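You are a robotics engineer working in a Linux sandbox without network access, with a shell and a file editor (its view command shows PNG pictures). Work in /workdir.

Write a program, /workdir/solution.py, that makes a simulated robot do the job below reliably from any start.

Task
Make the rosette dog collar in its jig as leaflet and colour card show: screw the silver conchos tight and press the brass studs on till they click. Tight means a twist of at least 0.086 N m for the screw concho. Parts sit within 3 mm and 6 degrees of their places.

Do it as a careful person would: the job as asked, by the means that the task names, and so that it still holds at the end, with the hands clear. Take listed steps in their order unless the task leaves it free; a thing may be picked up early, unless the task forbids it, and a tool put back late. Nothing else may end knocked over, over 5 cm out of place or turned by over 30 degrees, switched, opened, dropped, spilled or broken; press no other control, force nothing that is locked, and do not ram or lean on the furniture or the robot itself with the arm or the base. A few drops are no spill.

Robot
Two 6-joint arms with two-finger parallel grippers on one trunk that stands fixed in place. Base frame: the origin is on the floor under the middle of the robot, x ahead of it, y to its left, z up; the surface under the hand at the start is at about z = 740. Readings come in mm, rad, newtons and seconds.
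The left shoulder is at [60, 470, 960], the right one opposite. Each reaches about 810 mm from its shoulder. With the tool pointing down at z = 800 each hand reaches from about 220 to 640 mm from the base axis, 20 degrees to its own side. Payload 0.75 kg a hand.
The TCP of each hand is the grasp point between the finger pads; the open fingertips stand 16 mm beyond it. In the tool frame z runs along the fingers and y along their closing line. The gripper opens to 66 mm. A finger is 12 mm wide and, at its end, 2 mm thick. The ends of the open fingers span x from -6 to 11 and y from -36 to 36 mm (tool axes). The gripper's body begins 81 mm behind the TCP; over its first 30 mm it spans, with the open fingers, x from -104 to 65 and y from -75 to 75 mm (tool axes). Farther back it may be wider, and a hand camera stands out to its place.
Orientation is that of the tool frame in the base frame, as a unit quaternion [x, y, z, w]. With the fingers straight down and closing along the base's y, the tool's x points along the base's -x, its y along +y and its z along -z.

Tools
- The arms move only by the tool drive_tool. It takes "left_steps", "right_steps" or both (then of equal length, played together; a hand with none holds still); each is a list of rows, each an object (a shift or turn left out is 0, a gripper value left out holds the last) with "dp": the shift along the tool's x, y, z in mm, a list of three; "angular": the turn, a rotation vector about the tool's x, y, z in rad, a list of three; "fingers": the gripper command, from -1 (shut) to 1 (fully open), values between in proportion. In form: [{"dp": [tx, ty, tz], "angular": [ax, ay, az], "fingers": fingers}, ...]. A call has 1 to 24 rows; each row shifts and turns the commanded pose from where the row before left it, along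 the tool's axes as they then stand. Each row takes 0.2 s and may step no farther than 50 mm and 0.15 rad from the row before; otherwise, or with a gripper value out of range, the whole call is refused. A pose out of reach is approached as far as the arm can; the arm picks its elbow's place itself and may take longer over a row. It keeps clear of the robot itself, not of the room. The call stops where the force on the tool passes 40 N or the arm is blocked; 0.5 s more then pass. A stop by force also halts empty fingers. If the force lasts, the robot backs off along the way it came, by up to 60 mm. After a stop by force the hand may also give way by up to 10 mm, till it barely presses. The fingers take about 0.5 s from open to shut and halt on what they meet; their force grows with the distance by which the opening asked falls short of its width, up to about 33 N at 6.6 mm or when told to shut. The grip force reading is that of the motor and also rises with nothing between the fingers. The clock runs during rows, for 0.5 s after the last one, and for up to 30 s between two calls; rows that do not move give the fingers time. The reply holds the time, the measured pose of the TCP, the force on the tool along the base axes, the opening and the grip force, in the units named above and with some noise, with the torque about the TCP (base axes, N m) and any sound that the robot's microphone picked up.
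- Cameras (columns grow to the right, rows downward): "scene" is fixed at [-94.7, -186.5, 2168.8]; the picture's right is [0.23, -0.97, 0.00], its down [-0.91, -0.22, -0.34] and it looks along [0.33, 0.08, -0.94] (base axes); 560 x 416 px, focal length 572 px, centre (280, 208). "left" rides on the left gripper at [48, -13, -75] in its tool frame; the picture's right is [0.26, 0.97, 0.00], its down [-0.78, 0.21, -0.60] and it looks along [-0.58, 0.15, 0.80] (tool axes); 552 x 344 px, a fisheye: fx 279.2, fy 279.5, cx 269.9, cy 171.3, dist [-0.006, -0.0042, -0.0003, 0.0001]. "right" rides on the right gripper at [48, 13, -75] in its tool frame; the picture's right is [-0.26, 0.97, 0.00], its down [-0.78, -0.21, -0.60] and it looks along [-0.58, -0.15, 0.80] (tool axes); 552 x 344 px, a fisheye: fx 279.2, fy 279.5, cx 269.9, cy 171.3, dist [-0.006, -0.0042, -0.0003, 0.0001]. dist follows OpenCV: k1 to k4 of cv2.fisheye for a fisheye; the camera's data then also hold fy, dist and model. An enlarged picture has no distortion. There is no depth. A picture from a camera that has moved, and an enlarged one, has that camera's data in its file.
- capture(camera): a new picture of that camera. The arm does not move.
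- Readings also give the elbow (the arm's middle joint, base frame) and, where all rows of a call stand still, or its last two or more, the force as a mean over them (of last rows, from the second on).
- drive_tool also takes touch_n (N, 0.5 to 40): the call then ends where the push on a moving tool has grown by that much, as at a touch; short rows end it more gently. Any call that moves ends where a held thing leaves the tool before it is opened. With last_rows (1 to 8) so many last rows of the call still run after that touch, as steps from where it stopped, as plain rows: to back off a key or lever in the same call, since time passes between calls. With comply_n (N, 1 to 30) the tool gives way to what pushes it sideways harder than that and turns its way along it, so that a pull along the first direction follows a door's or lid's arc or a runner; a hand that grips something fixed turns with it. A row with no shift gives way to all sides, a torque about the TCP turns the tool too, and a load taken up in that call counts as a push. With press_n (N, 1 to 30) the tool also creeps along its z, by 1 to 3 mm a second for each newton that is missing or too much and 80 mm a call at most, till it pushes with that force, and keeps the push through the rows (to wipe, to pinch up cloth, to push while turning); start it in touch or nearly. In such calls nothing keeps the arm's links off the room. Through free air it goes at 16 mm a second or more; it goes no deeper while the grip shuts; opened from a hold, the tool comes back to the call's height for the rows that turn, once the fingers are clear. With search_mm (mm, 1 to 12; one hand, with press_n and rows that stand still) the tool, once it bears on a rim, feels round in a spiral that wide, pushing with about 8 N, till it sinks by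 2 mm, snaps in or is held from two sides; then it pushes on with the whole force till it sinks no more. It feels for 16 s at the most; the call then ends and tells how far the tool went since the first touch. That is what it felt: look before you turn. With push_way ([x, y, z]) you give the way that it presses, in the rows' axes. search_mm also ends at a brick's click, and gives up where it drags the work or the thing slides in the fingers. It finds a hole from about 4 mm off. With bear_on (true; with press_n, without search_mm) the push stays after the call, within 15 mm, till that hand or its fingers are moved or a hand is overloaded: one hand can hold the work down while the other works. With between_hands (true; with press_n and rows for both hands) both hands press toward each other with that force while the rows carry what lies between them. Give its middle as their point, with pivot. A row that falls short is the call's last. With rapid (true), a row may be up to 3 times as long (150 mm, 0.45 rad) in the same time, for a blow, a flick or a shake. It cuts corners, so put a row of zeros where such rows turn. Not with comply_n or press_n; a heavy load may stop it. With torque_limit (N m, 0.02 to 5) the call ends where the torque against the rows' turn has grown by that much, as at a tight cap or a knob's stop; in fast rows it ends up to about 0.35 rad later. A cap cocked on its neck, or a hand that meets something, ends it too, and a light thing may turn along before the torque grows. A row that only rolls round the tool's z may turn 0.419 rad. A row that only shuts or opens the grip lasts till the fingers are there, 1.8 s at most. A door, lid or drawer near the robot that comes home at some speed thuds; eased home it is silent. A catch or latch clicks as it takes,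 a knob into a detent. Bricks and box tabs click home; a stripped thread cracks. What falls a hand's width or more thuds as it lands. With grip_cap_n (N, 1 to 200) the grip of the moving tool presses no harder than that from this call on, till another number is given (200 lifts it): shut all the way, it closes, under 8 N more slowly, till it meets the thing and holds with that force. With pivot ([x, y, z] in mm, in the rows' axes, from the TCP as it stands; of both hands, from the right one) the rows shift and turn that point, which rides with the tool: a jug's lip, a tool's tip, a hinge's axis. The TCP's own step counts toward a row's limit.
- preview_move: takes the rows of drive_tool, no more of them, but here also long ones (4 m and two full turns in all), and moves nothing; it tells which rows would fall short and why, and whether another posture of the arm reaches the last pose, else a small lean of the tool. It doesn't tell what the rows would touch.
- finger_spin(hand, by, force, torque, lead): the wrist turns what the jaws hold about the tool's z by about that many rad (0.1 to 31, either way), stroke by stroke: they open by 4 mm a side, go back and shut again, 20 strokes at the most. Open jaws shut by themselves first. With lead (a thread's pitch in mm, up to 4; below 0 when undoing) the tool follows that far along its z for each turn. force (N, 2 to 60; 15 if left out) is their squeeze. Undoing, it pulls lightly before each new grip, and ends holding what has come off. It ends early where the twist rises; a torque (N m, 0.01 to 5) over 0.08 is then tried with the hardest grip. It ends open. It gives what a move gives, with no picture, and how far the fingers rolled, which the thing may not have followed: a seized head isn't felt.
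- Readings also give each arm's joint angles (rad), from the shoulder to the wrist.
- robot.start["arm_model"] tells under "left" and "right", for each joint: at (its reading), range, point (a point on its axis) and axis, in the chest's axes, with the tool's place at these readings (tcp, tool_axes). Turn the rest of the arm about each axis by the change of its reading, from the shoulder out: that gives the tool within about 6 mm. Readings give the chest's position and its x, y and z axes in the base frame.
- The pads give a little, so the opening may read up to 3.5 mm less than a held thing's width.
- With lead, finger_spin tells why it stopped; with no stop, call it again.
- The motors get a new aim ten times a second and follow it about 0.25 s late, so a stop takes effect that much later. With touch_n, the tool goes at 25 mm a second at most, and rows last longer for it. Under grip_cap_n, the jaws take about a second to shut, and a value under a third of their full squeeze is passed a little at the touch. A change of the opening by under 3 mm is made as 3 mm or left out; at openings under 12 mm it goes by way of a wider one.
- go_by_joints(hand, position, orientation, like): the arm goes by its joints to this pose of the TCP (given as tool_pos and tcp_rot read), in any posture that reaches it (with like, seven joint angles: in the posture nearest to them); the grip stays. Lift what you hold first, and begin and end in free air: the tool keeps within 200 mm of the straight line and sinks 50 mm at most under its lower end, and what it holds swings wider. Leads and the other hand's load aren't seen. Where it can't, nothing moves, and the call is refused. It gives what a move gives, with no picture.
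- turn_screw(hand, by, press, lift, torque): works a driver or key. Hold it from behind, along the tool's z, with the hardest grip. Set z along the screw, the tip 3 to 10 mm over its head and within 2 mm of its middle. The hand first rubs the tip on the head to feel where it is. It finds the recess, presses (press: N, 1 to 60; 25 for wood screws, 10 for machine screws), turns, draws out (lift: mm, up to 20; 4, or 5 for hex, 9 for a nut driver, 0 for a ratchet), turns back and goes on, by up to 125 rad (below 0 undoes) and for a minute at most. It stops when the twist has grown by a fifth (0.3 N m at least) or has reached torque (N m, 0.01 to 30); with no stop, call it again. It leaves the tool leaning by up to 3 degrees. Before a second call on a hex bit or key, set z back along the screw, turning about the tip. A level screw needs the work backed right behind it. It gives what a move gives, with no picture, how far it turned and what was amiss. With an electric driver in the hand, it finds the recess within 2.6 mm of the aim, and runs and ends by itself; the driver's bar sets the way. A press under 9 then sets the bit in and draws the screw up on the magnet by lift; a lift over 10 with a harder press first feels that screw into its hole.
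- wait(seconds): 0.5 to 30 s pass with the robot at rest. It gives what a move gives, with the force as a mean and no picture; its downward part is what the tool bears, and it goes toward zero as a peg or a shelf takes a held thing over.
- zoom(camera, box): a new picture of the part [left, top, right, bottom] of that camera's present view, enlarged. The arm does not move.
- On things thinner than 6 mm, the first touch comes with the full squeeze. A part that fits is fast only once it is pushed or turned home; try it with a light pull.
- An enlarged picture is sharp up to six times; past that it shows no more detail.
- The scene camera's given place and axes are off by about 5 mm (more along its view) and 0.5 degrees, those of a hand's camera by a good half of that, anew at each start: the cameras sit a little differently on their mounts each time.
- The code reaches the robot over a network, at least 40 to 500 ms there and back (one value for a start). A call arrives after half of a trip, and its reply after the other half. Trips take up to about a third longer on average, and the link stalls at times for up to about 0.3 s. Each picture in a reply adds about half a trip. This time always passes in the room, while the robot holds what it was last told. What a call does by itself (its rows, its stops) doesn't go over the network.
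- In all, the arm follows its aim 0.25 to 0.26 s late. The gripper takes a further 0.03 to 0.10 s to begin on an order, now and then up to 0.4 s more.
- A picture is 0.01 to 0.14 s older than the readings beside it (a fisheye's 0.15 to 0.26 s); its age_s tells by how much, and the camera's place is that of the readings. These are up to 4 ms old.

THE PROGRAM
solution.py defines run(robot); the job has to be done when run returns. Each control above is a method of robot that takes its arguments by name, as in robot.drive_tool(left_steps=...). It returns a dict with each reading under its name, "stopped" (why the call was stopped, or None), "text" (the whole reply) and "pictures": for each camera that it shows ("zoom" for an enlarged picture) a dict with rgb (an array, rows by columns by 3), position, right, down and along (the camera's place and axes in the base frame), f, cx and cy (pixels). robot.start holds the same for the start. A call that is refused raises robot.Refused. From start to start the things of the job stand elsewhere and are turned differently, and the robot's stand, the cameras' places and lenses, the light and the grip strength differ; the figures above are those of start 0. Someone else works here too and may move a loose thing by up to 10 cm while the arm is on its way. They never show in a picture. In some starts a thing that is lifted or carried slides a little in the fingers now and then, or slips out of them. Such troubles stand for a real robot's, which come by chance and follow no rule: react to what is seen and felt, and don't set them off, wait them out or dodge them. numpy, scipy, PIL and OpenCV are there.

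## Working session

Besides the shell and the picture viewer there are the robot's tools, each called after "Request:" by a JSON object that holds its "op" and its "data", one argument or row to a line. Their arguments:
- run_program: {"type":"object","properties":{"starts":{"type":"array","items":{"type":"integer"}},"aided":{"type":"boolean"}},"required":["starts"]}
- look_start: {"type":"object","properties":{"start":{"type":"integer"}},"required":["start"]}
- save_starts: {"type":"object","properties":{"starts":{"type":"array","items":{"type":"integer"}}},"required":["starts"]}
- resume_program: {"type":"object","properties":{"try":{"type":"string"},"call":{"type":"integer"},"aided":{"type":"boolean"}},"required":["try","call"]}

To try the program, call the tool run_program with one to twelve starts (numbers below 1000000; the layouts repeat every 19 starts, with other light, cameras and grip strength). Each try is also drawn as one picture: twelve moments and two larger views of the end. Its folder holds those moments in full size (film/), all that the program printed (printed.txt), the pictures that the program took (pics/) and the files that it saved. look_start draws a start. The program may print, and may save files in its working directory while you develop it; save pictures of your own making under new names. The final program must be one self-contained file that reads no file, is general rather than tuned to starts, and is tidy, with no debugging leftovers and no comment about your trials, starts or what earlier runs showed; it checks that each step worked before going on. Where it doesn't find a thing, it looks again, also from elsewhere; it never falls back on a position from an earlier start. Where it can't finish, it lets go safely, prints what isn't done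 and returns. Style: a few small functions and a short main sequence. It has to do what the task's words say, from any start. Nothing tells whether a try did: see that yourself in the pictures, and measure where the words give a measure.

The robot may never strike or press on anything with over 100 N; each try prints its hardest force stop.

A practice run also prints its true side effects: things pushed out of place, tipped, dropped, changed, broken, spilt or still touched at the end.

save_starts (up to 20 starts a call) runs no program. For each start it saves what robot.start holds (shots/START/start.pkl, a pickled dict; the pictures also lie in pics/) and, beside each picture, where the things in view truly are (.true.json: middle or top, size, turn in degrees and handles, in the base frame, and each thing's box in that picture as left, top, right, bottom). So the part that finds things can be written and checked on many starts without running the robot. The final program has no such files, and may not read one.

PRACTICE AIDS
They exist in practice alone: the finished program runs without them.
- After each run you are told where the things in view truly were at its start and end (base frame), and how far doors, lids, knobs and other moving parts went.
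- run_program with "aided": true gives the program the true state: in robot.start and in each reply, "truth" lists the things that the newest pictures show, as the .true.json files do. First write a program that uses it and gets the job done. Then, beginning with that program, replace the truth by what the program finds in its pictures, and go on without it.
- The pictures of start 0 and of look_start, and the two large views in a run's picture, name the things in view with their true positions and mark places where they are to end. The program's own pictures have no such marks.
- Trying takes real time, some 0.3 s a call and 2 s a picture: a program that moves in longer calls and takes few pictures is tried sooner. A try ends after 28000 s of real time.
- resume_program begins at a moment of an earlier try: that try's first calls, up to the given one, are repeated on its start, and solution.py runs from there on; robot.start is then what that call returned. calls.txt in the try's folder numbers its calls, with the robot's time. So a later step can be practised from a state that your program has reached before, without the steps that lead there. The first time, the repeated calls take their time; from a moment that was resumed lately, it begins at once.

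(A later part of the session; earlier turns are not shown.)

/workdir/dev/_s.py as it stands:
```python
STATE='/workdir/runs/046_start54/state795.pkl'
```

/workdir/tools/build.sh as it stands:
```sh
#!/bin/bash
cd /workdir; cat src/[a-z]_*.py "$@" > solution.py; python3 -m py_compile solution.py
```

```bash
cd /workdir; cat src/f_bench.py src/g_strap.py src/h_carry.py
```

```text
# ---------------------------------------------------------------- the bench
class Part:
    """A round part: its kind, the place of its foot and, for a rosette, the yaw of its petals."""

    def __init__(self, name, place, score=1.0):
        self.name, self.kind, self.place, self.score = name, KINDS[name], place, score
        self.flat, self.yaw = name not in ('concho', 'stud'), None

    def sight(self, view, reach, depth):
        """Measure the part anew in a view; gives how clearly it shows."""
        if self.name == 'concho' and not view.fisheye:
            clarity, place, yaw = find_concho(view, self.place, reach, depth)
            fits = [(clarity, find_round(view, self.kind.outline, place, 0.4, 2.5, yaw)[1], yaw)]
        else:
            period = self.kind.period
            yaws = np.unique(period * np.arange(6) / 6 if self.yaw is None else self.yaw + period * np.r_[-1:2] / 13)
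            fits = [(*find_round(view, self.kind.outline, self.place, reach, depth, yaw), yaw) for yaw in yaws]
        clarity, self.place, self.yaw = max(fits, key=lambda fit: fit[0])
        return clarity


class Bench:
    """The two arms and what is known of the things on the table."""
    DECK = (178, 836)       # front edge and top of the robot's own deck
    LOOKS = ((-100, 130, 920, -5), (-60, 130, 865, -22), (-80, 230, 865, 15), (-70, 150, 865, -58),
             (-60, 170, 815, -10), (-130, 20, 935, -25))       # from the jig: x, y, height, heading

    def __init__(self, robot):
        self.arms = [Arm(robot, side) for side in ('left', 'right')]
        self.jig = np.array([430.0, 0])
        self.low = np.full(CELLS.shape[:2], TABLE)
        self.parts, self.mounted, self.views = [], {}, []
        self.recent, self.refused = np.array([400.0, 0, TABLE]), robot.Refused
        self.assume_leaflet()

    def assume_leaflet(self):
        self.tall = np.clip(TABLE + 1.7 * (CELLS[..., 0] - self.jig[0] - 30), TABLE, TABLE + 270)

    def post(self, index):
        return np.array([self.jig[0], self.jig[1] + POSTS[index], POST_TOPS[index]])

    def on_jig(self, points, margin=0):
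        x, y = np.moveaxis(points[..., :2] - self.jig, -1, 0)
        return (abs(x) < JIG_HALF + margin) & (y > JIG_ENDS[0] - margin) & (y < JIG_ENDS[1] + margin)

    def floor(self, point):
        return COLLAR if self.on_jig(point) else TABLE

    def heights(self, without=(0, 0)):
        """How high things stand, with a slope round the low ones; those at one place may be left out."""
        low = self.low.copy()
        things = [(self.post(i), 2, 0) for i in range(len(POSTS))]
        things += [(part.place, part.kind.radius, part.kind.height) for part in (*self.parts, *self.mounted.values())]
        for place, radius, height in things:
            if norm(place[:2] - without[:2]) > 8:
                inside = norm(CELLS[..., :2] - place[:2]) < radius + 1
                low[inside] = np.maximum(low[inside], place[2] + height)
        for _ in range(5):
            low = np.maximum(low, cv2.dilate(low, np.ones((3, 3))) - 6)
        return np.maximum(np.where(CELLS[..., 0] < self.DECK[0], self.DECK[1], low), self.tall)

    def park(self, arm):
        out = np.sign(arm.chain.shoulder[1])
        q = np.array([0.1 * out, -0.25, 1.75, arm.q[3] / 2, 1.2, arm.q[5]])
        if np.abs(q - arm.q)[:3].max() > 0.15:
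            travel(arm, q, self.heights())

    def park_all(self):
        for arm in self.arms:
            self.park(arm)

    def stand_clear(self):
        """After a trouble, take the load off a hand that is low, open it and lift it."""
        for arm in self.arms:
            if arm.true_pose()[0][2] < CLEAR - 4:
                with contextlib.suppress(Trouble, self.refused):
                    arm.bear(0)
                    arm.grip(min(66, max(arm.width + 6, 24)))
                    rise(arm)

    def use(self, arm):
        """Get the other arm out of the way."""
        self.park(self.arms[arm is self.arms[0]])

    def look_from(self, arm, tip, heading):
        """A picture from above a place, as near to a heading as the arm can."""
        heights = self.heights()
        for more in (0, 40, 80):
            ways = postures(arm, tip + more * UP, heights + 15, 66, LEANS[:1])
            if ways:
                self.use(arm)
                way = min(ways, key=lambda way: 0.3 * way.cost + abs(wrapped(way.heading - heading)))
                travel(arm, way.q, heights)
                return arm.look()

    def find_jig(self):
        for place in ((390, 130, 925), (430, 60, 990), (340, 60, 940)):
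            for arm, out in zip(self.arms, (1, -1)):
                view = self.look_from(arm, np.array(place) * [1, out, 1], 0)
                seen = view and spot_jig(view, (500, 0), 130)
                if seen:
                    self.jig = seen[0]
                    return self.assume_leaflet()
        raise Trouble('the jig was not found')

    def learn(self):
        """Find the jig, calibrate arms and cameras on it and chart the table."""
        self.find_jig()
        views = []
        for arm, out in zip(self.arms, (1, -1)):
            for x, y, z, heading in self.LOOKS:
                views.append(self.look_from(arm, np.r_[self.jig + [x, out * y], z], out * np.radians(heading)))
                seen = views[-1] and len(views) < 3 and spot_jig(views[-1], self.jig, 90)
                self.jig = seen[0] if seen else self.jig
            views += self.look_round(arm)
        views = list(filter(None, views))
        self.jig = calibrate(self.arms, views, self.jig)
        self.chart(views)
        self.tall = card_heights(self.bare, CELLS, self.jig)
        self.scan(views, (self.jig[0] - 40, 0), (210, 580))
        self.views = views

    def look_round(self, arm):
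        out = np.sign(arm.chain.shoulder[1])
        return [self.look_from(arm, np.array([self.jig[0] + x, out * y, 935]), out * heading)
                for x, y, heading in ((-170, 260, 0), (-170, 440, 0.3), (-40, 400, 0.3))]

    def chart(self, views):
        """Note where the table is bare, and how high the jig, the board and the rest stand."""
        self.bare = bare_table(views, CELLS)
        labels, _ = ndimage.label(~self.bare & ~self.on_jig(CELLS, 4))
        large = (np.bincount(labels.ravel()) > 110)[labels] & (labels > 0)
        self.low = np.where(large, TABLE + 18, TABLE)
        self.low[self.on_jig(CELLS)] = COLLAR

    def scan(self, views, middle, half):
        """Replace what is known of the loose parts in a rectangle by what some views show."""
        spots = [Part(name, place, score) for name, kind in KINDS.items()
                 for floor in ((TABLE, PINS) if kind.height < 5 else (TABLE,))
                 for score, place in find_parts(views, name, floor, middle, half) if score > 0.18]
        in_view = lambda part: (np.all(abs(part.place[:2] - middle) < np.array(half) - 20) and any(
            view.sees(part.place + circle(part.kind.radius + 6, 12)[0], 0.7).all() for view in views))
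        known, self.parts = self.parts, []
        for part in sorted(spots, key=lambda part: -part.score) + [part for part in known if not in_view(part)]:
            apart = all(norm((part.place - other.place)[:2]) > 13 for other in self.parts)
            if apart and not self.on_jig(part.place) and cell_values(self.tall, part.place) < TABLE + 25:
                self.parts.append(part)

    def roam(self):
        """Views of the table from place after place, beginning near where something was last handled."""
        spots = grid((self.jig[0] - 100, 0), (70, 450), 140, 860).reshape(-1, 3)
        for spot in sorted(spots, key=lambda spot: norm(spot - self.recent)):
            view = self.look_from(self.arms[int(spot[1] < 0)], spot, 0.4 * np.sign(spot[1]))
            if view:
                yield view

    def find(self, name):
        """The loose parts of a kind; where none is known, the arms look for one."""
        views = self.roam()
        while not any(part.name == name for part in self.parts):
            view = next(views, None)
            require(view, f'no loose {name} part is to be seen')
            self.scan([view], view.eye[:2], (170, 170))
        return [part for part in self.parts if part.name == name]

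# ---------------------------------------------------------------- the strap
def long_outline(edges, ends, rings):
    """Straight edges along y, each (x, z), and rings on the middle line, each (y, z, radius)."""
    ys = np.arange(*ends, 2.5)
    parts = [(np.c_[0 * ys + x, ys, 0 * ys + z], np.outer(ys * 0 + 1, [0, 1, 0])) for x, z in edges]
    parts += [(circle(r, 20)[0] + [0, y, z], circle(r, 20)[1]) for y, z, r in rings]
    return tuple(map(np.vstack, zip(*parts)))


STRAP = long_outline([(-12, 0), (12, 0)], (-166, 167), [(y, 0, 3.1) for y in POSTS])


def find_long(view, outline, middle, axes, reach):
    """Middle and axes of the strap or the jig, starting from a guess, and how clearly it shows."""
    points, along = middle + outline[0] @ axes.T, outline[1] @ axes.T
    shown = view.sees(points, 1.0)
    if shown.sum() < 30:
        return middle, axes, 0
    points, along = points[shown], along[shown]
    pivot = middle + axes[:, 1] * ((points.mean(0) - middle) @ axes[:, 1])
    ways = np.array([axes[:, 0], axes[:, 1], unit(view.eye - pivot)])
    swing = 1 / (1.5 * norm(points.std(0)))

    def moved(x, points=points):
        x = np.pad(x, (0, 5 - len(x)))
        twist = turn(swing * (x[2] * UP + x[4] * axes[:, 0]))
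        return pivot + x[[0, 1, 3]] @ ways + (points - pivot) @ twist.T

    x, _ = match(view, moved, along, (0, 0, 0), (reach, reach, min(reach, 3)), nodes=13)
    x, clarity = match(view, moved, along, np.r_[x, 0, 0], (0.5, 0.5, 0.5, 3, 3), nodes=7)
    return moved(x, middle), (moved(x, middle + axes.T) - moved(x, middle)).T, clarity


def sight_collar(bench, view):
    """Middle and axes of the collar's top as this view has them."""
    edges = [(s * JIG_HALF, TABLE if s * (view.eye[0] - bench.jig[0]) > JIG_HALF else RAIL) for s in (-1, 1)]
    edges = np.array(edges + [(-16.5, RAIL), (16.5, RAIL)]) - [0, COLLAR]
    outline = long_outline(edges, (-220, 180), [(y, z - COLLAR - 1.5, 2.1) for y, z in zip(POSTS, POST_TOPS)] * 2)
    middle, axes, clarity = find_long(view, outline, np.r_[bench.jig, COLLAR], np.eye(3), 5)
    require(clarity > 0.5, 'the collar does not show in the jig')
    return middle, axes


def locate_strap(bench):
    """Middle and axes of the strap's top, on its rest or on the table; it is looked for unless just seen."""
    views, bench.views = bench.views, []
    more = bench.roam()
    while True:
        holes, middle, way = max((find_strap(views, z) for z in (PINS, TABLE + 4)), key=lambda found: found[0])
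        if holes >= 5:
            bench.recent = middle
            return middle, rz(np.arctan2(-way[0], way[1]))
        views = [next(more, None)]
        require(views[0], 'the strap is not to be seen')


def strap_grip(bench, middle, axes):
    """The best way to take the strap that also serves over the jig: arm, place along it, tool axes in its frame."""
    heights, grips = bench.heights(), []
    for arm, out in zip(bench.arms, (1, -1)):
        heading = np.arctan2(*(-out * axes[1::-1, 1]))
        for along, lean in itertools.product(out * np.array([-42.5, -21, 0, 21, 42.5, 64, 85, 125]), LEANS):
            there = postures(arm, middle + along * axes[:, 1] - 6 * UP, heights, 38, [lean], [heading])
            here = postures(arm, np.r_[bench.jig + [0, along], COLLAR + 1], heights, 32, [lean], [-out * np.pi / 2])
            if there and here:
                grips.append((there[0].cost + here[0].cost + (along / 90) ** 2, arm, along, here[0].axes))
    require(grips, 'no hand can bring the strap to the jig')
    return min(grips, key=lambda grip: grip[0])[1:]


def take_strap(bench, arm, middle, axes, along, tool):
    """Come down on the strap, looking on the way, and grip it by its edges; gives its pose in the tool's frame."""
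    def pose(gap):
        tip = middle + along * axes[:, 1] - 6.5 * UP
        return np.r_[tip[:2], max(tip[2], bench.floor(tip) + 0.5) + gap], rz(rotvec(axes)[2]) @ tool

    approach(arm, *pose(45), bench.heights(), 38)
    for reach, gap in ((8, 14), (3, 3)):
        middle, axes, clarity = find_long(arm.look(), STRAP, middle, axes, reach)
        require(clarity > 0.6, 'the strap is not where it was')
        arm.glide(*pose(gap))
    arm.settle(*pose(3), 1.0)
    arm.lower(*pose(0))
    require(20 < arm.grip(0) < 26, 'the strap is not in the fingers')
    tip, tool = arm.true_pose()
    return tool.T @ (middle - tip), tool.T @ axes


def strap_in_hand(arm, offset, skew):
    """The strap's middle and axes in the tool's frame, measured anew."""
    view = arm.look()
    middle, axes, clarity = find_long(view, STRAP, view.tip + view.tool @ offset, view.tool @ skew, 4)
    require(clarity > 0.55 and arm.width > 20, 'the strap has slipped')
    return view.tool.T @ (middle - view.tip), view.tool.T @ axes


def thread_strap(arm, offset, skew, seat, lie):
    """Carry the held strap over the collar and lower it onto the posts."""
    pose = lambda gap: (seat + (4 + gap) * lie[:, 2] - lie @ skew.T @ offset, lie @ skew.T)
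    arm.glide(np.r_[arm.true_pose()[0][:2], COLLAR + 28])
    for gap in (28, 23):
        offset, skew = strap_in_hand(arm, offset, skew)
        arm.glide(*pose(gap))
    offset, skew = strap_in_hand(arm, offset, skew)
    arm.settle(*pose(POST_TOPS.max() - COLLAR + 2.5))
    for top in (POST_TOPS.max(), POST_TOPS.min()):
        thread(arm, *pose(top - COLLAR), 5.6, 2.7, 2.2)


def lay_strap(bench):
    """Measure the posts with the empty hand, then fetch the strap and lay it on them."""
    middle, axes = locate_strap(bench)
    arm, along, tool = strap_grip(bench, middle, axes)
    bench.use(arm)
    approach(arm, np.r_[bench.jig + [0, along], COLLAR + 24], tool, bench.heights(), 38)
    seat, lie = sight_collar(bench, arm.look())
    offset, skew = take_strap(bench, arm, middle, axes, along, tool)
    tip, tool = arm.true_pose()
    try:
        thread_strap(arm, offset, skew, seat, lie)
    except Trouble:
        if arm.grip(0) > 15:
            arm.glide(np.r_[arm.true_pose()[0][:2], COLLAR + 32])
            arm.glide(np.r_[tip[:2], COLLAR + 32], tool)
            arm.glide(tip + 2 * UP, tool)
        raise
    finally:
        arm.grip(32)
    arm.glide(arm.true_pose()[0] + 24 * UP)
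    middle, axes, clarity = find_long(arm.look(), STRAP, seat + 4 * UP, lie, 3)
    ends = middle - seat - 4 * UP + np.outer([-150, 150], axes[:, 1] - lie[:, 1])
    require(clarity > 0.5 and norm(ends * [1, 1, 0.6]).max() < 3, 'the strap does not lie flat on its posts')

# ---------------------------------------------------------------- carrying round parts
def grip_point(part):
    """Fingertips go a little under a rosette, and stay a little over the foot of the other parts."""
    return part.place + (-1.0 if part.flat else 2.5) * UP


def ways_at(bench, arm, part):
    """An arm's postures for holding a part where it is."""
    return postures(arm, grip_point(part), bench.heights(part.place), 2 * part.kind.radius + 11)


def pair_ways(part, takes, puts):
    """The best postures for taking a part and putting it down level, as (cost, take, put); petals end along the strap."""
    def cost(take, put):
        skew = (part.yaw + put.heading - take.heading) / PETAL if part.flat and part.yaw is not None else 0
        return take.cost + put.cost + 0.12 * np.abs(take.q - put.q)[3:].sum() + 4 * abs(skew - round(skew))

    pairs = [(cost(take, put), take, put) for take in takes for put in puts if take.lean == put.lean]
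    return min(pairs, key=lambda pair: pair[0], default=None)


def choose_ways(bench, arm, part, puts):
    pair = pair_ways(part, ways_at(bench, arm, part), puts)
    require(pair, f'the {part.name} part is out of reach')
    return pair[1:]


def look_at(bench, arm, part, way):
    """See from above whether a part is still where it was, and what lies round it."""
    bench.use(arm)
    approach(arm, np.r_[part.place[:2], CLEAR + 8], way.axes, bench.heights(), 66)
    view = arm.look()
    bench.parts.remove(part)
    bench.recent = part.place
    bench.scan([view], part.place[:2], (130, 130))
    near = [other for other in bench.parts if other.name == part.name and norm((other.place - part.place)[:2]) < 25]
    require(near, f'the {part.name} part is not where it was')
    part = near[0]
    if part.flat:
        part.place += (view.eye - part.place) * ((TABLE + PINS) / 2 - part.place[2]) / (view.eye[2] - part.place[2])
    if part.sight(view, 4, 13 if part.flat else 0.1) < 0.5:
        bench.parts.remove(part)
        raise Trouble(f'what lies there is no {part.name} part')
    return part


class Hold:
    """A part in a hand. As a context, it lays the part on the table when something goes wrong."""

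    def __init__(self, bench, arm, part, way):
        """Come down on the part, measuring it on the way, and grip it."""
        self.bench, self.arm, self.part, self.way, size = bench, arm, part, way, 2 * part.kind.radius
        approach(arm, part.place + (part.kind.height + 6) * UP, way.axes, bench.heights(), size + 11)
        view = arm.zoom(part.place + 4 * UP, size / 2 + 7)
        require(part.sight(view, 4.5, 7 if part.flat else 3) > 0.6, f'the {part.name} part has moved')
        arm.settle(grip_point(part) + 3 * UP, way.axes, 1.0)
        arm.lower(grip_point(part), way.axes)
        require(-4 < arm.grip(0) - size < 2, f'the {part.name} part is not in the fingers')
        bench.parts.remove(part)
        self.note()
        self.offset[1] = 0

    def __enter__(self):
        return self

    def __exit__(self, failure, *_):
        if failure and self.arm.width < 2 * self.part.kind.radius + 4 and self.arm.grip(0) > 3:
            rise(self.arm)
            self.lay_down(*free_spot(self.bench, self.arm, self.part, [self.way]))

    def note(self):
        tip, axes = self.arm.true_pose()
        self.offset, self.skew = axes.T @ (self.part.place - tip), self.part.yaw - heading_of(axes)

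    def reckon(self):
        """Bring the part's place and yaw up to date with the hand's."""
        tip, axes = self.arm.true_pose()
        self.part.place, self.part.yaw = tip + axes @ self.offset, self.skew + heading_of(axes)
        return self.part

    def sight(self):
        """Measure anew how the part sits in the fingers."""
        part = self.reckon()
        clarity = part.sight(self.arm.zoom(part.place + 4 * UP, part.kind.radius + 7), 3.5, 3)
        require(clarity > 0.3 and abs(self.arm.width + 1 - 2 * part.kind.radius) < 3, f'the {part.name} part has slipped')
        self.note()

    def pose(self, foot, way):
        return foot - way.axes @ self.offset, way.axes

    def hover(self, foot, way, gap=2.5):
        """Carry the part to above a place, see how it sits and come to rest just over the place."""
        approach(self.arm, *self.pose(np.r_[foot[:2], HOVER], way), self.bench.heights())
        self.arm.glide(*self.pose(foot + (gap + 4.5) * UP, way))
        self.sight()
        self.arm.settle(*self.pose(foot + gap * UP, way))

    def let_go(self):
        self.arm.bear(0)
        self.arm.grip(2 * self.part.kind.radius + 9)
        return self.reckon()

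    def lay_down(self, spot, way):
        approach(self.arm, *self.pose(spot + 6 * UP, way), self.bench.heights())
        self.arm.lower(*self.pose(spot - 3 * UP, way))
        self.let_go().place[2] = TABLE
        self.bench.parts.append(self.part)


def free_spot(bench, arm, part, takes, serves=lambda laid: True):
    """A clear place between the arms where a part may be laid, and the posture for that."""
    room = 2 * ndimage.distance_transform_edt(bench.bare & (bench.heights(part.place) <= TABLE))
    spots = grid((bench.jig[0] - 130, 0), (80, 260), 10, TABLE).reshape(-1, 3)
    reach = np.max([norm((spots - other.chain.shoulder)[:, :2]) for other in bench.arms], 0)
    costs = np.maximum(reach, 580) + 10 * np.maximum(0, part.kind.radius + 28 - cell_values(room, spots))
    for spot in spots[np.argsort(costs)[:150:3]]:
        laid = Part(part.name, spot)
        pair = pair_ways(laid, takes, ways_at(bench, arm, laid))
        if pair and serves(laid):
            return spot, pair[2]
    raise Trouble('there is no room to lay a part down')


def bring_near(bench, name, puts):
    """A part and an arm that can both take it and put it; if need be, it is first laid where that can be done."""
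    plan = lambda arm, part: pair_ways(part, ways_at(bench, arm, part), puts[arm]) if puts[arm] else None
    for _ in range(3):
        choices = list(itertools.product(bench.arms, bench.find(name)))
        plans = [(pair, arm, part) for arm, part in choices if (pair := plan(arm, part))]
        if plans:
            pair, arm, part = min(plans, key=lambda choice: choice[0][0] - choice[2].score)
            return look_at(bench, arm, part, pair[1]), arm
        plans = [(ways[0], arm, part) for arm, part in choices if (ways := ways_at(bench, arm, part))]
        require(plans, f'no hand reaches a {name} part')
        way, arm, part = min(plans, key=lambda choice: choice[0].cost - choice[2].score)
        part = look_at(bench, arm, part, way)
        spot, put = free_spot(bench, arm, part, ways_at(bench, arm, part), lambda laid: any(plan(a, laid) for a in bench.arms))
        with Hold(bench, arm, part, choose_ways(bench, arm, part, [put])[0]) as hold:
            hold.lay_down(spot, put)
    raise Trouble(f'no hand can bring a {name} part to its post')


def view_post(bench, arm, index, way):
    """An enlarged picture from straight above a post, and the post's top as far as the leather round it tells it."""
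    top = bench.post(index)
    aside = way.axes @ (arm.lens.mount + arm.camera_shift - TIP) * [1, 1, 0]
    tips = [np.r_[(top - share * aside)[:2], HOVER + 6] for share in (1, 0.6, 0.2)]
    bench.use(arm)
    approach(arm, max(tips, key=lambda tip: min(joint_room(arm.solve(tip, way.axes)), 0)), way.axes, bench.heights(), 52)
    view, foot = arm.zoom(top, 24), np.r_[top[:2], COLLAR + 4]
    if any((name, index) in bench.mounted for name in LARGE_COLOURS):
        rosette = Part(LARGE_COLOURS[LONG.index(index)], foot)
        shows, place = rosette.sight(view, 6, 4) > 0.2, rosette.place
    else:
        clarity, place = find_band(view, foot)
        shows = clarity > 0.7
    require(shows, f'the leather does not show at post {index + 1}')
    return view, top + place - foot


def fetch(bench, name, index, puts):
    """Measure a post with the empty hand and take a part for it; puts lists each arm's postures there.

    Gives the hold, the post's top and the posture."""
    part, arm = bring_near(bench, name, puts)
    take, put = choose_ways(bench, arm, part, puts[arm])
    clarity, top = find_post(*view_post(bench, arm, index, put))
    require(clarity > 0.5, f'post {index + 1} does not show')
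    part = look_at(bench, arm, part, take)
    alike = [way for way in puts[arm] if way.lean == put.lean and abs(way.heading - put.heading) < 0.11]
    take, put = choose_ways(bench, arm, part, alike)
    return Hold(bench, arm, part, take), top, put


def post_ways(bench, name, index):
    """Each arm's postures for putting a part on a post; for pressing on a stud, the elbow should be well bent."""
    part = Part(name, bench.post(index) - 4 * UP)
    puts = {arm: ways_at(bench, arm, part) for arm in bench.arms}
    require(any(puts.values()), f'no hand reaches post {index + 1}')
    bend = min(1.0, max(way.q[2] for ways in puts.values() for way in ways) - 0.08) if name == 'stud' else 0
    return {arm: [way for way in ways if way.q[2] > bend] for arm, ways in puts.items()}


def easiest(puts):
    """The best arm and posture among each arm's postures."""
    return min(((arm, ways[0]) for arm, ways in puts.items() if ways), key=lambda choice: choice[1].cost)


def check_mounted(bench, view, name, index, foot, reach, depth):
    """Find a part on its post, near where its foot should be; where the post is bare, it no longer counts as mounted."""
    part = bench.mounted[name, index]
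    seen = Part(name, foot)
    seen.sight(view, reach, depth)
    if seen.sight(view, 1, 1.5) > 0.45 and norm((seen.place - foot)[:2]) < reach:
        part.place, part.yaw = seen.place, seen.yaw
        return part
    if find_post(view, np.r_[foot[:2], POST_TOPS[index]])[0] > 0.5:
        del bench.mounted[name, index]
    raise Trouble(f'the {name} part does not show on post {index + 1}')


def view_mounted(bench, arm, name, index, way):
    """A part on its post as seen from straight above, and the post's top."""
    view, top = view_post(bench, arm, index, way)
    return check_mounted(bench, view, name, index, top - 2.5 * UP, 7, 4), top
```

```bash
cd /workdir; cat dev/hook.py dev/e31.py; cat tools/ed.py; cat tools/lint.py
```

```text
import pickle, time, builtins
np.set_printoptions(linewidth=200,suppress=True,precision=2)
LOG=[]; TAG=['']; TRUTH=[None]; CALLS=[0]; QUIET=[0]; NOW=[0]; _T=open('trace.txt','w')
def tr(*a): builtins.print(f'#{CALLS[0]}',*a,file=_T,flush=True)
def print(*a): tr('***',*a); builtins.print(f'#{CALLS[0]}',*a)
_View=View.__init__
def _init(s,picture,arm):
    _View(s,picture,arm); pic=dict(picture); pic['rgb']=cv2.imencode('.jpg',picture['rgb'],[cv2.IMWRITE_JPEG_QUALITY,95,cv2.IMWRITE_JPEG_SAMPLING_FACTOR,cv2.IMWRITE_JPEG_SAMPLING_FACTOR_444])[1]
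    LOG.append(('pic',arm.side,dict(picture=pic,q=s.q,width=s.width,errors=arm.errors.copy(),shift=arm.camera_shift.copy(),tint=arm.table_tint,tag=TAG[0],truth=TRUTH[0],call=CALLS[0])))
View.__init__=_init
_play=Arm.play
def _pl(s,aims,*a,**k):
    try: _play(s,aims,*a,**k)
    finally: LOG.append(('play',s.side,dict(aim=s.aim.copy(),q=s.q.copy(),tip=s.true_pose()[0],force=s.reply[s.side+'_force'],torque=s.reply[s.side+'_wrist_torque'],call=CALLS[0],tag=TAG[0],width=s.width,squeeze=s.squeeze,errors=s.errors,bias=s.drift.copy())))
Arm.play=_pl
_fp=find_post
def find_post(view,guess):
    r=_fp(view,guess); tr('post',r[1],'d',r[1]-guess,'c %.2f'%r[0]); LOG.append(('round',CALLS[0],guess,rings((0.95,0),(2.1,-1.5)),0,r)); return r
_sight=Part.sight
def _si(s,view,*a):
    g=s.place; c=_sight(s,view,*a)
    tr('sight',s.name,'fish' if view.fisheye else 'zoom',s.place,'d',s.place-g,'yaw %.1f c %.2f'%(np.degrees(s.yaw),c)); LOG.append(('round',CALLS[0],g,s.kind.outline,s.yaw,(c,s.place))); return c
Part.sight=_si
def _long(f):
    def g(view,o,m,ax,*a,**k):
        r=f(view,o,m,ax,*a,**k); tr('long','strap' if o is STRAP else 'jig',r[0],'d',r[0]-m,np.degrees(rotvec(r[1]@ax.T)),'c %.2f'%r[2]); return r
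    return g
find_long=_long(find_long)
_settle=Arm.settle
def _se(s,place,axes,*a,**k):
    c=CALLS[0]
    try: _settle(s,place,axes,*a,**k)
    finally: p,R=s.true_pose(); tr('settle',s.side,CALLS[0]-c,'calls',p-place,'%.1f deg q2 %.2f'%(np.degrees(norm(rotvec(R@axes.T))),s.q[2]))
Arm.settle=_se
_lower=Arm.lower
def _de(s,place,axes):
    p0=s.true_pose()[0]; c=CALLS[0]; r=_lower(s,place,axes); tr('lower by %.1f in %d'%(p0[2]-place[2],CALLS[0]-c),s.true_pose()[0]-place); return r
Arm.lower=_de
_rub=Arm.rub
def _ru(s,m,r,f): _rub(s,m,r,f); tr('RUB',r,s.true_pose()[0]-m)
Arm.rub=_ru
_thread=thread
def thread(arm,tip,*a):
    try: _thread(arm,tip,*a)
    finally: tr('thread end',arm.true_pose()[0]-tip)
_vp=view_post
def view_post(b,arm,i,way):
    v,t=_vp(b,arm,i,way); tag=TAG[0]; TAG[0]='rails%d'%i; arm.look(); TAG[0]=tag; tr('level',i,arm.side,'h %.0f l %.0f'%(np.degrees(way.heading),np.degrees(way.lean)),t-b.post(i)); return v,t
_hc=has_caught
def has_caught(h,r): c=_hc(h,r); tr('caught',c); return c
_fpe=find_petals
def find_petals(v,o,g):
    r=_fpe(v,o,g); tr('petals',len(o[0]),r[1]-g,'yaw %.1f c %.2f'%(np.degrees(r[2]),r[0])); return r
_st=straighten
def straighten(a,r,*k): tr('STRAIGHTEN',r.name,'%.1f'%np.degrees(r.yaw)); _st(a,r,*k)
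_bear=Arm.bear
def _be(s,f):
    _bear(s,f)
    if f: tr('bear',f,s.true_pose()[0],s.reply[s.side+'_force'])
Arm.bear=_be
_ld=Hold.lay_down
def _l(s,spot,way): tr('LAY DOWN',s.part.name,spot); _ld(s,spot,way)
Hold.lay_down=_l
class Spy:
    def __init__(s,r): s.r=r; s.start=r.start; s.Refused=r.Refused; TRUTH[0]=r.start.get('truth')
    def __getattr__(s,n):
        def f(**k):
            r=getattr(s.r,n)(**k); CALLS[0]+=1; NOW[0]=r.get('t',NOW[0])
            if r.get('truth'): TRUTH[0]=r['truth']
            if n not in('capture','zoom'):
                ex=[l[:200] for l in r['text'].split('\n') if not l.startswith(('t:','left','right','chest','stop','head'))or 'reach' in l or 'short' in l]
                if r['stopped'] or ex: tr('!!',(r['stopped'] or '')[:150],ex)
            return r
        return f
def save(): pickle.dump(LOG,open('log.pkl','wb'))
def truth(name,near=None):
    T=[t for t in TRUTH[0] or [] if name in t['name']]
    if near is None: return T
    t=min(T,key=lambda t:norm(np.array(t['centre'][:2])-near[:2])); return t['centre'],t['yaw'],t['tilt']
def checkpoint(B,name=None):
    pk=lambda p:(p.name,p.place,p.score,p.yaw)
    st=dict(calls=CALLS[0],name=name,bench={k:v for k,v in vars(B).items() if k not in('arms','parts','mounted','views','refused')},parts=[pk(p) for p in B.parts],mounted={k:pk(p) for k,p in B.mounted.items()},
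            arms=[{k:v for k,v in vars(a).items() if k not in('robot','chain','lens')}|dict(chain_=vars(a.chain),lens_={k:v for k,v in vars(a.lens).items() if k!='arm'}) for a in B.arms])
    import gzip; pickle.dump(st,gzip.open(f'state{CALLS[0]}.pkl','wb',1))
def restore(robot,path):
    import gzip; st=pickle.load(gzip.open(path,'rb')); CALLS[0]=st['calls']; B=Bench.__new__(Bench); vars(B).update(st['bench']); B.arms=[]; B.views=[]; B.refused=robot.Refused
    def mk(d): p=Part(*d[:3]); p.yaw=d[3]; return p
    B.parts=[mk(d) for d in st['parts']]; B.mounted={k:mk(d) for k,d in st['mounted'].items()}
    for d in st['arms']:
        a=Arm.__new__(Arm); a.chain=Chain.__new__(Chain); vars(a.chain).update(d.pop('chain_')); a.lens=View.__new__(View); vars(a.lens).update(d.pop('lens_')); a.lens.arm=a; vars(a).update(d); a.robot=robot; B.arms.append(a)
    return B,st['name']
_attempt=attempt
def attempt(bench,title,*a):
    TAG[0]=title; tr('=====',title,'t %.0f cpu %.0f'%(NOW[0],time.process_time())); checkpoint(bench,title)
    try: return _attempt(bench,title,*a)
    finally: save()
def resume(robot,path,only=None):
    B,name=restore(robot,path); left=STEPS[[s[0] for s in STEPS].index(name):][:only]
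    while left and attempt(B,*left[0]): left.pop(0)
    B.park_all()
_run=run
def run(robot):
    robot=Spy(robot)
    try: globals().get('main',_run)(robot)
    finally: save(); print('t %.0f cpu %.0f'%(NOW[0],time.process_time()))

def main(robot): resume(robot,STATE,ONLY)
def sub(f,a,b,n=1):
    s=open(f).read(); assert s.count(a)>=1,(f,a); assert n==0 or s.count(a)==n,(f,a,s.count(a)); open(f,'w').write(s.replace(a,b))
def between(f,a,b,new):
    s=open(f).read(); i=s.index(a); j=s.index(b,i) if b else len(s); open(f,'w').write(s[:i]+new+s[j:])
A,B,C,D,E,F,G,H,I,Z=['/workdir/src/'+n+'.py' for n in 'a_geom b_view c_arm d_plan e_survey f_bench g_strap h_carry i_fit z_main'.split()]; K='/workdir/dev/hook.py'
import symtable,builtins,sys,ast,re,glob
src=''.join(open(f).read() for f in sorted(glob.glob('/workdir/src/[a-z]_*.py')))
top=symtable.symtable(src,'s','exec'); G={s.get_name() for s in top.get_symbols() if s.is_assigned() or s.is_imported() or s.is_namespace()}; used=set()
def walk(t):
    for s in t.get_symbols():
        n=s.get_name()
        if s.is_referenced() and (s.is_global() or t is top):
            used.add(n)
            if n not in G and not hasattr(builtins,n): print('undefined',n,'in',t.get_name())
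    if t.get_type()=='function':
        free={n for c in t.get_children() for n in c.get_identifiers()}
        for s in t.get_symbols():
            if s.is_local() and not s.is_referenced() and s.get_name() not in free and s.get_name() not in('_','self','.0'): print('unused local',s.get_name(),'in',t.get_name())
    for c in t.get_children(): walk(c)
walk(top); print('unused globals',G-used-{'run'})
for n in ast.walk(ast.parse(src)):
    if isinstance(n,ast.ClassDef):
        for m in n.body:
            if isinstance(m,ast.FunctionDef) and not m.name.startswith('__') and len(re.findall(r'\.'+m.name+r'\b',src))==0: print('unused method',m.name)
print('lines',src.count('\n'),'long',sum(len(l)>125 for l in src.split('\n')))
```

```bash
cd /workdir; python3 tools/lint.py; ls runs/046_start48/ | head -40; echo "STATE='/workdir/runs/046_start48/state911.pkl'; ONLY=1" > dev/_s.py; tools/build.sh dev/hook.py dev/_s.py dev/e31.py; grep ===== runs/046_start48/trace.txt; grep ===== runs/046_start41/trace.txt
```

```text
unused local width in finger_points
unused local side in finger_points
unused local points in rings
unused local points in petals
unused local along in petals
unused local field in find_concho
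unused local green in spot_jig
unused local warm in spot_jig
unused local spread in calibrate
unused local reaches in calibrate
unused local step in box_points
unused local opening in postures
unused local hand in travel
unused local points in table_tint
unused local out in look_round
unused local in_view in scan
unused local ys in long_outline
unused local puts in pair_ways
unused local cost in pair_ways
unused local laid in lambda
unused local ways in bring_near
unused local aside in view_post
unused local part in post_ways
unused local bend in post_ways
unused local ways in best_stroke
unused local lean in best_stroke
unused local first in best_stroke
unused local tip in swing
unused local start in swing
unused globals {'fit_concho', 'fit_stud', 'fit_rosette'}
lines 1551 long 3
calls.txt
film
film.png
log.pkl
pics
printed.txt
solution.py
state0.pkl
state1099.pkl
state1142.pkl
state1179.pkl
state1221.pkl
state128.pkl
state1315.pkl
state1403.pkl
state1440.pkl
state168.pkl
state231.pkl
state271.pkl
state306.pkl
state369.pkl
state54.pkl
state644.pkl
state91.pkl
state911.pkl
trace.txt
#0 ===== survey of the bench t 0 cpu 0
#54 ===== face strap t 151 cpu 36
#91 ===== large teal rosette t 238 cpu 44
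#128 ===== large red rosette t 304 cpu 49
#168 ===== large purple rosette t 376 cpu 54
#231 ===== small yellow rosette t 494 cpu 63
#271 ===== small white rosette t 564 cpu 69
#306 ===== small orange rosette t 629 cpu 75
#369 ===== concho on post 3 t 742 cpu 85
#644 ===== concho on post 5 t 1311 cpu 146
#911 ===== concho on post 7 t 1886 cpu 208
#1099 ===== stud on post 1 t 2374 cpu 251
#1142 ===== stud on post 2 t 2444 cpu 256
#1179 ===== stud on post 4 t 2506 cpu 260
#1221 ===== stud on post 6 t 2576 cpu 265
#1315 ===== stud on post 8 t 2730 cpu 273
#1403 ===== stud on post 9 t 2855 cpu 281
#1440 ===== clearing the hands t 2915 cpu 285
#0 ===== survey of the bench t 0 cpu 0
#54 ===== face strap t 154 cpu 36
#86 ===== large teal rosette t 238 cpu 44
#126 ===== large red rosette t 309 cpu 50
#160 ===== large purple rosette t 372 cpu 55
#226 ===== small yellow rosette t 498 cpu 64
#259 ===== small white rosette t 562 cpu 71
#296 ===== small orange rosette t 630 cpu 77
#357 ===== concho on post 3 t 745 cpu 87
#535 ===== concho on post 5 t 1205 cpu 127
#791 ===== concho on post 7 t 1769 cpu 190
#972 ===== stud on post 1 t 2212 cpu 232
#1012 ===== stud on post 2 t 2282 cpu 237
#1051 ===== stud on post 4 t 2349 cpu 240
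#1095 ===== stud on post 6 t 2431 cpu 246
#1145 ===== stud on post 8 t 2519 cpu 255
#1180 ===== stud on post 9 t 2577 cpu 259
#1211 ===== clearing the hands t 2625 cpu 263
```

```bash
cd /workdir; echo "STATE='/workdir/runs/046_start48/state369.pkl'; ONLY=3" > dev/_s.py; tools/build.sh dev/hook.py dev/_s.py dev/e31.py
```

```text
(no output)
```

Request:
{"op": "resume_program", "data": {
  "try": "046_start48",
  "call": 369
}}

```text
start 48: the program ran to its end; ended at 2632 s after 817 calls; force stops 0; side effects: none; picture: runs/048_start48/film.png
truly, at the start (base frame, mm): face strap middle [507.0, -34.0, 756.0], turned -91.0 degrees; large leather rosette middle [489.0, 293.0, 760.0], turned -102.0 degrees; large leather rosette middle [477.0, 237.0, 760.0], turned -102.0 degrees; large leather rosette middle [502.0, 350.0, 760.0], turned -102.0 degrees; small leather rosette middle [418.0, 250.0, 760.0], turned -102.0 degrees; small leather rosette middle [443.0, 363.0, 760.0], turned -102.0 degrees; small leather rosette middle [431.0, 306.0, 760.0], turned -102.0 degrees; screw concho middle [418.0, -11.0, 745.0], turned -104.0 degrees; screw concho middle [501.0, -244.0, 745.0], turned -20.0 degrees; screw concho middle [547.0, -361.0, 745.0], turned -165.0 degrees; brass stud middle [444.0, 90.0, 746.0], turned 74.0 degrees; brass stud middle [458.0, 43.0, 746.0], turned -109.0 degrees; brass stud middle [388.0, 65.0, 746.0], turned -79.0 degrees; brass stud middle [407.0, -213.0, 746.0], turned -176.0 degrees; brass stud middle [464.0, -397.0, 746.0], turned -106.0 degrees; brass stud middle [452.0, -162.0, 746.0], turned 69.0 degrees
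truly, at the end (base frame, mm): face strap middle [587.0, -31.0, 758.0], turned -90.0 degrees; large leather rosette middle [587.0, 55.0, 762.0], turned 177.0 degrees; large leather rosette middle [587.0, -31.0, 762.0], turned -27.0 degrees; large leather rosette middle [587.0, -116.0, 762.0], turned -147.0 degrees; small leather rosette middle [587.0, 55.0, 767.0], turned -61.0 degrees; small leather rosette middle [587.0, -30.0, 767.0], turned 152.0 degrees; small leather rosette middle [587.0, -116.0, 767.0], turned -118.0 degrees; screw concho middle [587.0, 55.0, 774.0], turned -161.0 degrees; screw concho middle [587.0, -30.0, 774.0], turned -2.0 degrees; screw concho middle [587.0, -115.0, 774.0], turned 129.0 degrees; brass stud middle [444.0, 90.0, 746.0], turned 74.0 degrees; brass stud middle [458.0, 43.0, 746.0], turned -109.0 degrees; brass stud middle [388.0, 65.0, 746.0], turned -79.0 degrees; brass stud middle [407.0, -213.0, 746.0], turned -176.0 degrees; brass stud middle [464.0, -397.0, 746.0], turned -106.0 degrees; brass stud middle [452.0, -162.0, 746.0], turned 69.0 degrees
#1186 t 2632 cpu 301
```

```bash
cd /workdir; grep -E "=====|STRAIGHTEN|\*\*\*" runs/048_start48/trace.txt; grep -E "petals|STRAIGHT|=====" runs/048_start48/trace.txt | awk '{printf "%s %s %s %s| ", $1,$2,$(NF-2),$NF} END{print ""}' | cut -c1-6000
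```

```text
#369 ===== concho on post 3 t 0 cpu 1
#560 STRAIGHTEN yellow -3.6
#648 ===== concho on post 5 t 1370 cpu 119
#706 STRAIGHTEN red -8.7
#719 STRAIGHTEN white 11.8
#767 STRAIGHTEN white 3.6
#865 STRAIGHTEN white 3.7
#974 ===== concho on post 7 t 2080 cpu 228
#1033 STRAIGHTEN purple 7.4
#1042 STRAIGHTEN orange 3.9
#1098 STRAIGHTEN orange 5.0
#1186 *** t 2632 cpu 301
#369 ===== 0 1| #426 petals 2.1 0.49| #426 petals -0.2 0.65| #433 petals 1.7 0.49| #433 petals -0.9 0.59| #437 petals 1.8 0.51| #437 petals -0.9 0.65| #440 petals 1.7 0.50| #440 petals -1.1 0.65| #443 petals 1.6 0.52| #443 petals -1.0 0.65| #446 petals 1.8 0.49| #446 petals -1.1 0.65| #449 petals 1.8 0.52| #449 petals -1.2 0.64| #452 petals 1.6 0.50| #452 petals -1.2 0.65| #455 petals 1.9 0.50| #455 petals -0.8 0.65| #458 petals 1.6 0.50| #458 petals -1.3 0.66| #461 petals 1.1 0.49| #461 petals -1.3 0.64| #464 petals -0.4 0.50| #464 petals -2.4 0.64| #467 petals -0.4 0.50| #467 petals -2.4 0.66| #470 petals -0.1 0.50| #470 petals -2.2 0.65| #473 petals -0.4 0.51| #473 petals -2.4 0.65| #476 petals -0.4 0.52| #476 petals -2.4 0.65| #479 petals -0.5 0.51| #479 petals -2.5 0.65| #482 petals -0.4 0.49| #482 petals -2.5 0.65| #485 petals -0.4 0.51| #485 petals -2.4 0.66| #488 petals -0.6 0.52| #488 petals -2.6 0.66| #491 petals -0.6 0.52| #491 petals -2.4 0.66| #494 petals -0.4 0.48| #494 petals -2.4 0.66| #497 petals -0.6 0.50| #497 petals -2.4 0.66| #500 petals -0.5 0.48| #500 petals -2.3 0.65| #503 petals -0.8 0.52| #503 petals -2.5 0.65| #506 petals -0.9 0.48| #506 petals -2.5 0.65| #509 petals -0.9 0.50| #509 petals -2.9 0.66| #512 petals -0.9 0.49| #512 petals -2.8 0.66| #515 petals -0.9 0.49| #515 petals -2.7 0.65| #518 petals -0.8 0.48| #518 petals -2.5 0.65| #521 petals -0.9 0.48| #521 petals -2.4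 0.65| #524 petals -1.0 0.48| #524 petals -2.4 0.66| #527 petals -0.8 0.53| #527 petals -2.4 0.65| #530 petals -0.9 0.51| #530 petals -2.3 0.64| #533 petals -1.3 0.46| #533 petals -2.8 0.64| #536 petals -1.2 0.48| #536 petals -2.6 0.66| #539 petals -1.1 0.48| #539 petals -2.7 0.64| #542 petals -1.3 0.48| #542 petals -2.8 0.64| #545 petals -1.3 0.47| #545 petals -2.8 0.64| #548 petals -1.4 0.46| #548 petals -3.0 0.64| #551 petals -1.0 0.47| #551 petals -2.8 0.64| #554 petals -1.4 0.47| #554 petals -3.3 0.65| #557 petals -1.4 0.46| #557 petals -3.4 0.65| #560 petals -1.7 0.47| #560 petals -3.6 0.64| #560 STRAIGHTEN STRAIGHTEN -3.6| #572 petals -1.4 0.46| #572 petals 0.5 0.65| #576 petals -1.6 0.47| #576 petals 0.3 0.66| #579 petals -1.6 0.47| #579 petals 0.2 0.65| #582 petals -2.0 0.50| #582 petals -0.8 0.66| #585 petals -2.3 0.49| #585 petals -0.8 0.65| #588 petals -2.5 0.48| #588 petals -1.1 0.67| #591 petals -2.6 0.46| #591 petals -1.1 0.65| #594 petals -2.4 0.48| #594 petals -1.2 0.66| #597 petals -2.4 0.49| #597 petals -1.1 0.64| #600 petals -2.7 0.47| #600 petals -0.9 0.64| #603 petals -2.4 0.47| #603 petals -0.6 0.64| #606 petals -2.5 0.48| #606 petals -0.9 0.66| #609 petals -2.3 0.48| #609 petals -0.7 0.66| #612 petals -2.1 0.51| #612 petals -0.8 0.65| #615 petals -2.4 0.47| #615 petals -0.8 0.65| #618 petals -2.3 0.49| #618 petals -0.7 0.65| #621 petals -2.4 0.48| #621 petals -0.7 0.65| #624 petals -2.5 0.47| #624 petals -0.7 0.65| #627 petals -2.4 0.47| #627 petals -0.7 0.65| #630 petals -2.7 0.47| #630 petals -0.8 0.64| #633 petals -2.9 0.45| #633 petals -0.9 0.64| #636 petals -2.7 0.46| #636 petals -1.0 0.65| #639 petals -2.7 0.46| #639 petals -0.9 0.64| #648 ===== 1370 119| #706 petals -8.7 0.40| #706 STRAIGHTEN STRAIGHTEN -8.7| #719 petals 0.2 0.46| #719 petals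 11.8 0.55| #719 STRAIGHTEN STRAIGHTEN 11.8| #731 petals -0.4 0.45| #731 petals 2.2 0.52| #734 petals -0.4 0.47| #734 petals 2.3 0.55| #737 petals -0.3 0.46| #737 petals 2.2 0.52| #740 petals -0.2 0.45| #740 petals 2.4 0.53| #743 petals -0.3 0.46| #743 petals 2.7 0.57| #746 petals -0.3 0.46| #746 petals 2.6 0.53| #749 petals -0.1 0.47| #749 petals 3.0 0.55| #752 petals -0.1 0.45| #752 petals 2.9 0.56| #755 petals 0.0 0.46| #755 petals 2.9 0.53| #758 petals 0.2 0.46| #758 petals 3.0 0.53| #761 petals 0.2 0.46| #761 petals 3.0 0.55| #764 petals 0.1 0.45| #764 petals 3.4 0.54| #767 petals 0.5 0.47| #767 petals 3.6 0.60| #767 STRAIGHTEN STRAIGHTEN 3.6| #778 petals 0.6 0.46| #778 petals 0.2 0.61| #781 petals 0.8 0.46| #781 petals 0.2 0.63| #785 petals 0.6 0.44| #785 petals 0.1 0.62| #788 petals 0.6 0.45| #788 petals 0.2 0.64| #791 petals 0.7 0.44| #791 petals 0.2 0.60| #794 petals 0.7 0.47| #794 petals 0.5 0.64| #797 petals 1.4 0.47| #797 petals 0.7 0.58| #800 petals 1.4 0.45| #800 petals 1.4 0.63| #803 petals 1.4 0.47| #803 petals 1.3 0.57| #806 petals 1.7 0.38| #806 petals 1.8 0.61| #809 petals 1.9 0.45| #809 petals 1.7 0.61| #812 petals 1.8 0.44| #812 petals 1.8 0.61| #815 petals 1.5 0.46| #815 petals 1.5 0.60| #818 petals 1.4 0.46| #818 petals 1.5 0.61| #821 petals 1.5 0.47| #821 petals 1.5 0.59| #829 petals 2.1 0.44| #829 petals 2.1 0.58| #832 petals 2.2 0.48| #832 petals 2.2 0.57| #835 petals 2.1 0.45| #835 petals 2.1 0.62| #838 petals 2.0 0.45| #838 petals 1.9 0.61| #841 petals 2.0 0.46| #841 petals 1.9 0.62| #844 petals 2.2 0.44| #844 petals 2.1 0.63| #847 petals 2.3 0.46| #847 petals 2.7 0.61| #850 petals 2.2 0.44| #850 petals 2.8 0.63| #853 petals 2.2 0.45| #853 petals 2.7 0.61| #856 petals 2.3 0.46| #856 petals 2.8 0.61| #859 petals 2.1 0.47| #859 petals 3.2 0.62|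 #862 petals 2.4 0.45| #862 petals 3.1 0.62| #865 petals 2.6 0.46| #865 petals 3.7 0.62| #865 STRAIGHTEN STRAIGHTEN 3.7| #881 petals 2.9 0.43| #881 petals 2.2 0.64| #884 petals 2.6 0.46| #884 petals 2.1 0.61| #892 petals 3.0 0.44| #892 petals 0.9 0.62| #895 petals 3.2 0.46| #895 petals 1.0 0.61| #898 petals 3.2 0.45| #898 petals 0.1 0.61| #903 petals 3.0 0.44| #903 petals 0.6 0.62| #906 petals 3.0 0.45| #906 petals 0.7 0.63| #909 petals 3.2 0.44| #909 petals 0.7 0.60| #912 petals 3.3 0.46| #912 petals 0.7 0.60| #915 petals 3.3 0.44| #915 petals 0.5 0.63| #918 petals 3.1 0.45| #918 petals 0.6 0.62| #921 petals 2.9 0.45| #921 petals 0.6 0.63| #924 petals 2.9 0.45| #924 petals 0.5 0.64| #927 petals 2.8 0.46| #927 petals 0.4 0.64| #930 petals 2.6 0.46| #930 petals 0.7 0.63| #936 petals 2.4 0.47| #936 petals 0.9 0.62| #940 petals 2.6 0.44| #940 petals 1.3 0.61| #943 petals 2.6 0.46| #943 petals 1.5 0.61| #946 petals 2.8 0.44| #946 petals 1.9 0.65| #949 petals 2.9 
```

View /workdir/runs/048_start48/film.png

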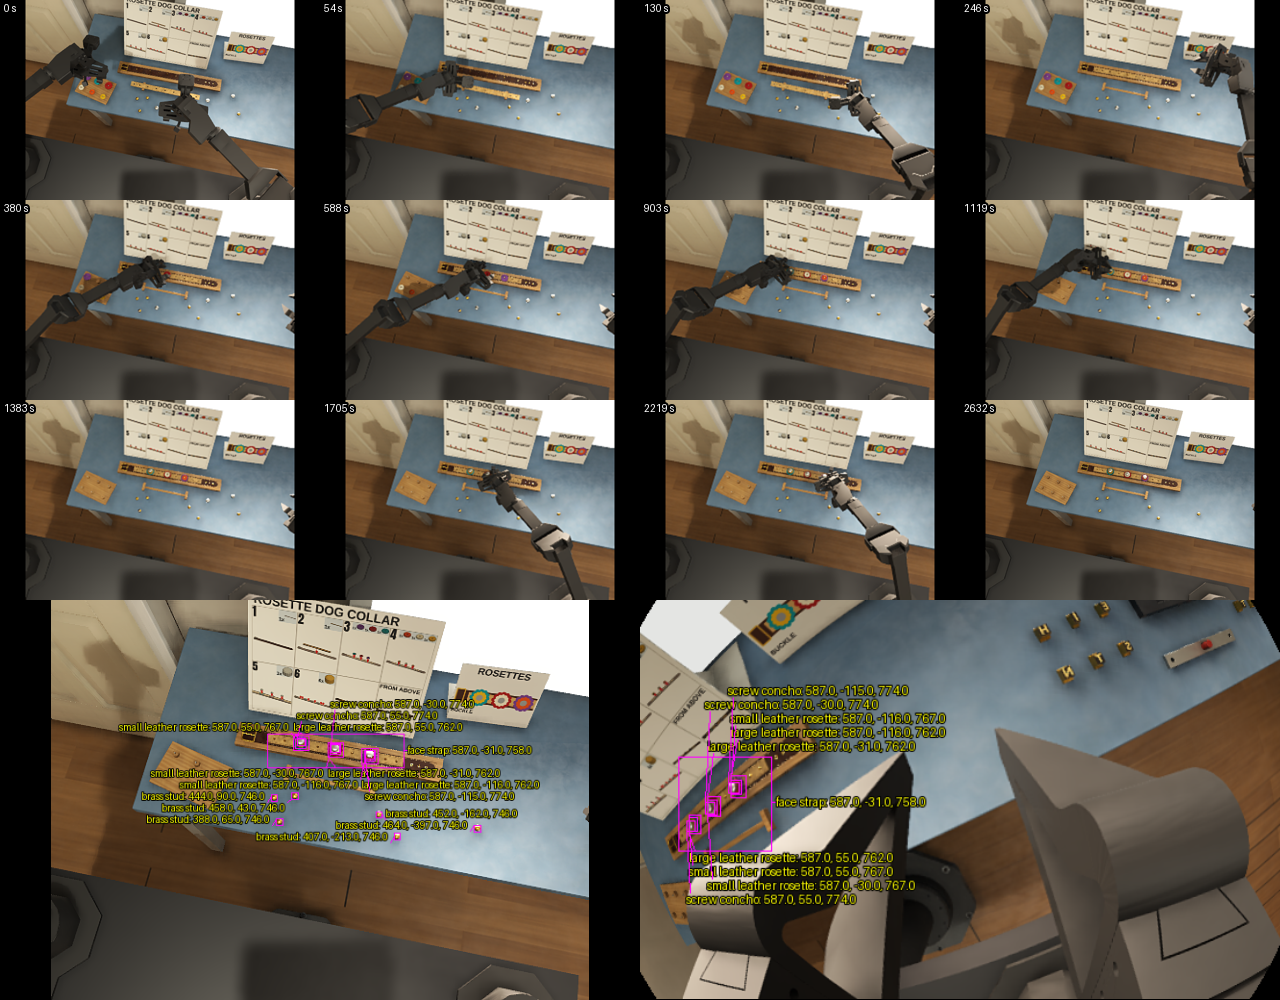

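```bash
cd /workdir; mkdir -p bak/src_049; cp src/* bak/src_049/; tools/build.sh dev/hook.py
```

```text
(no output)
```

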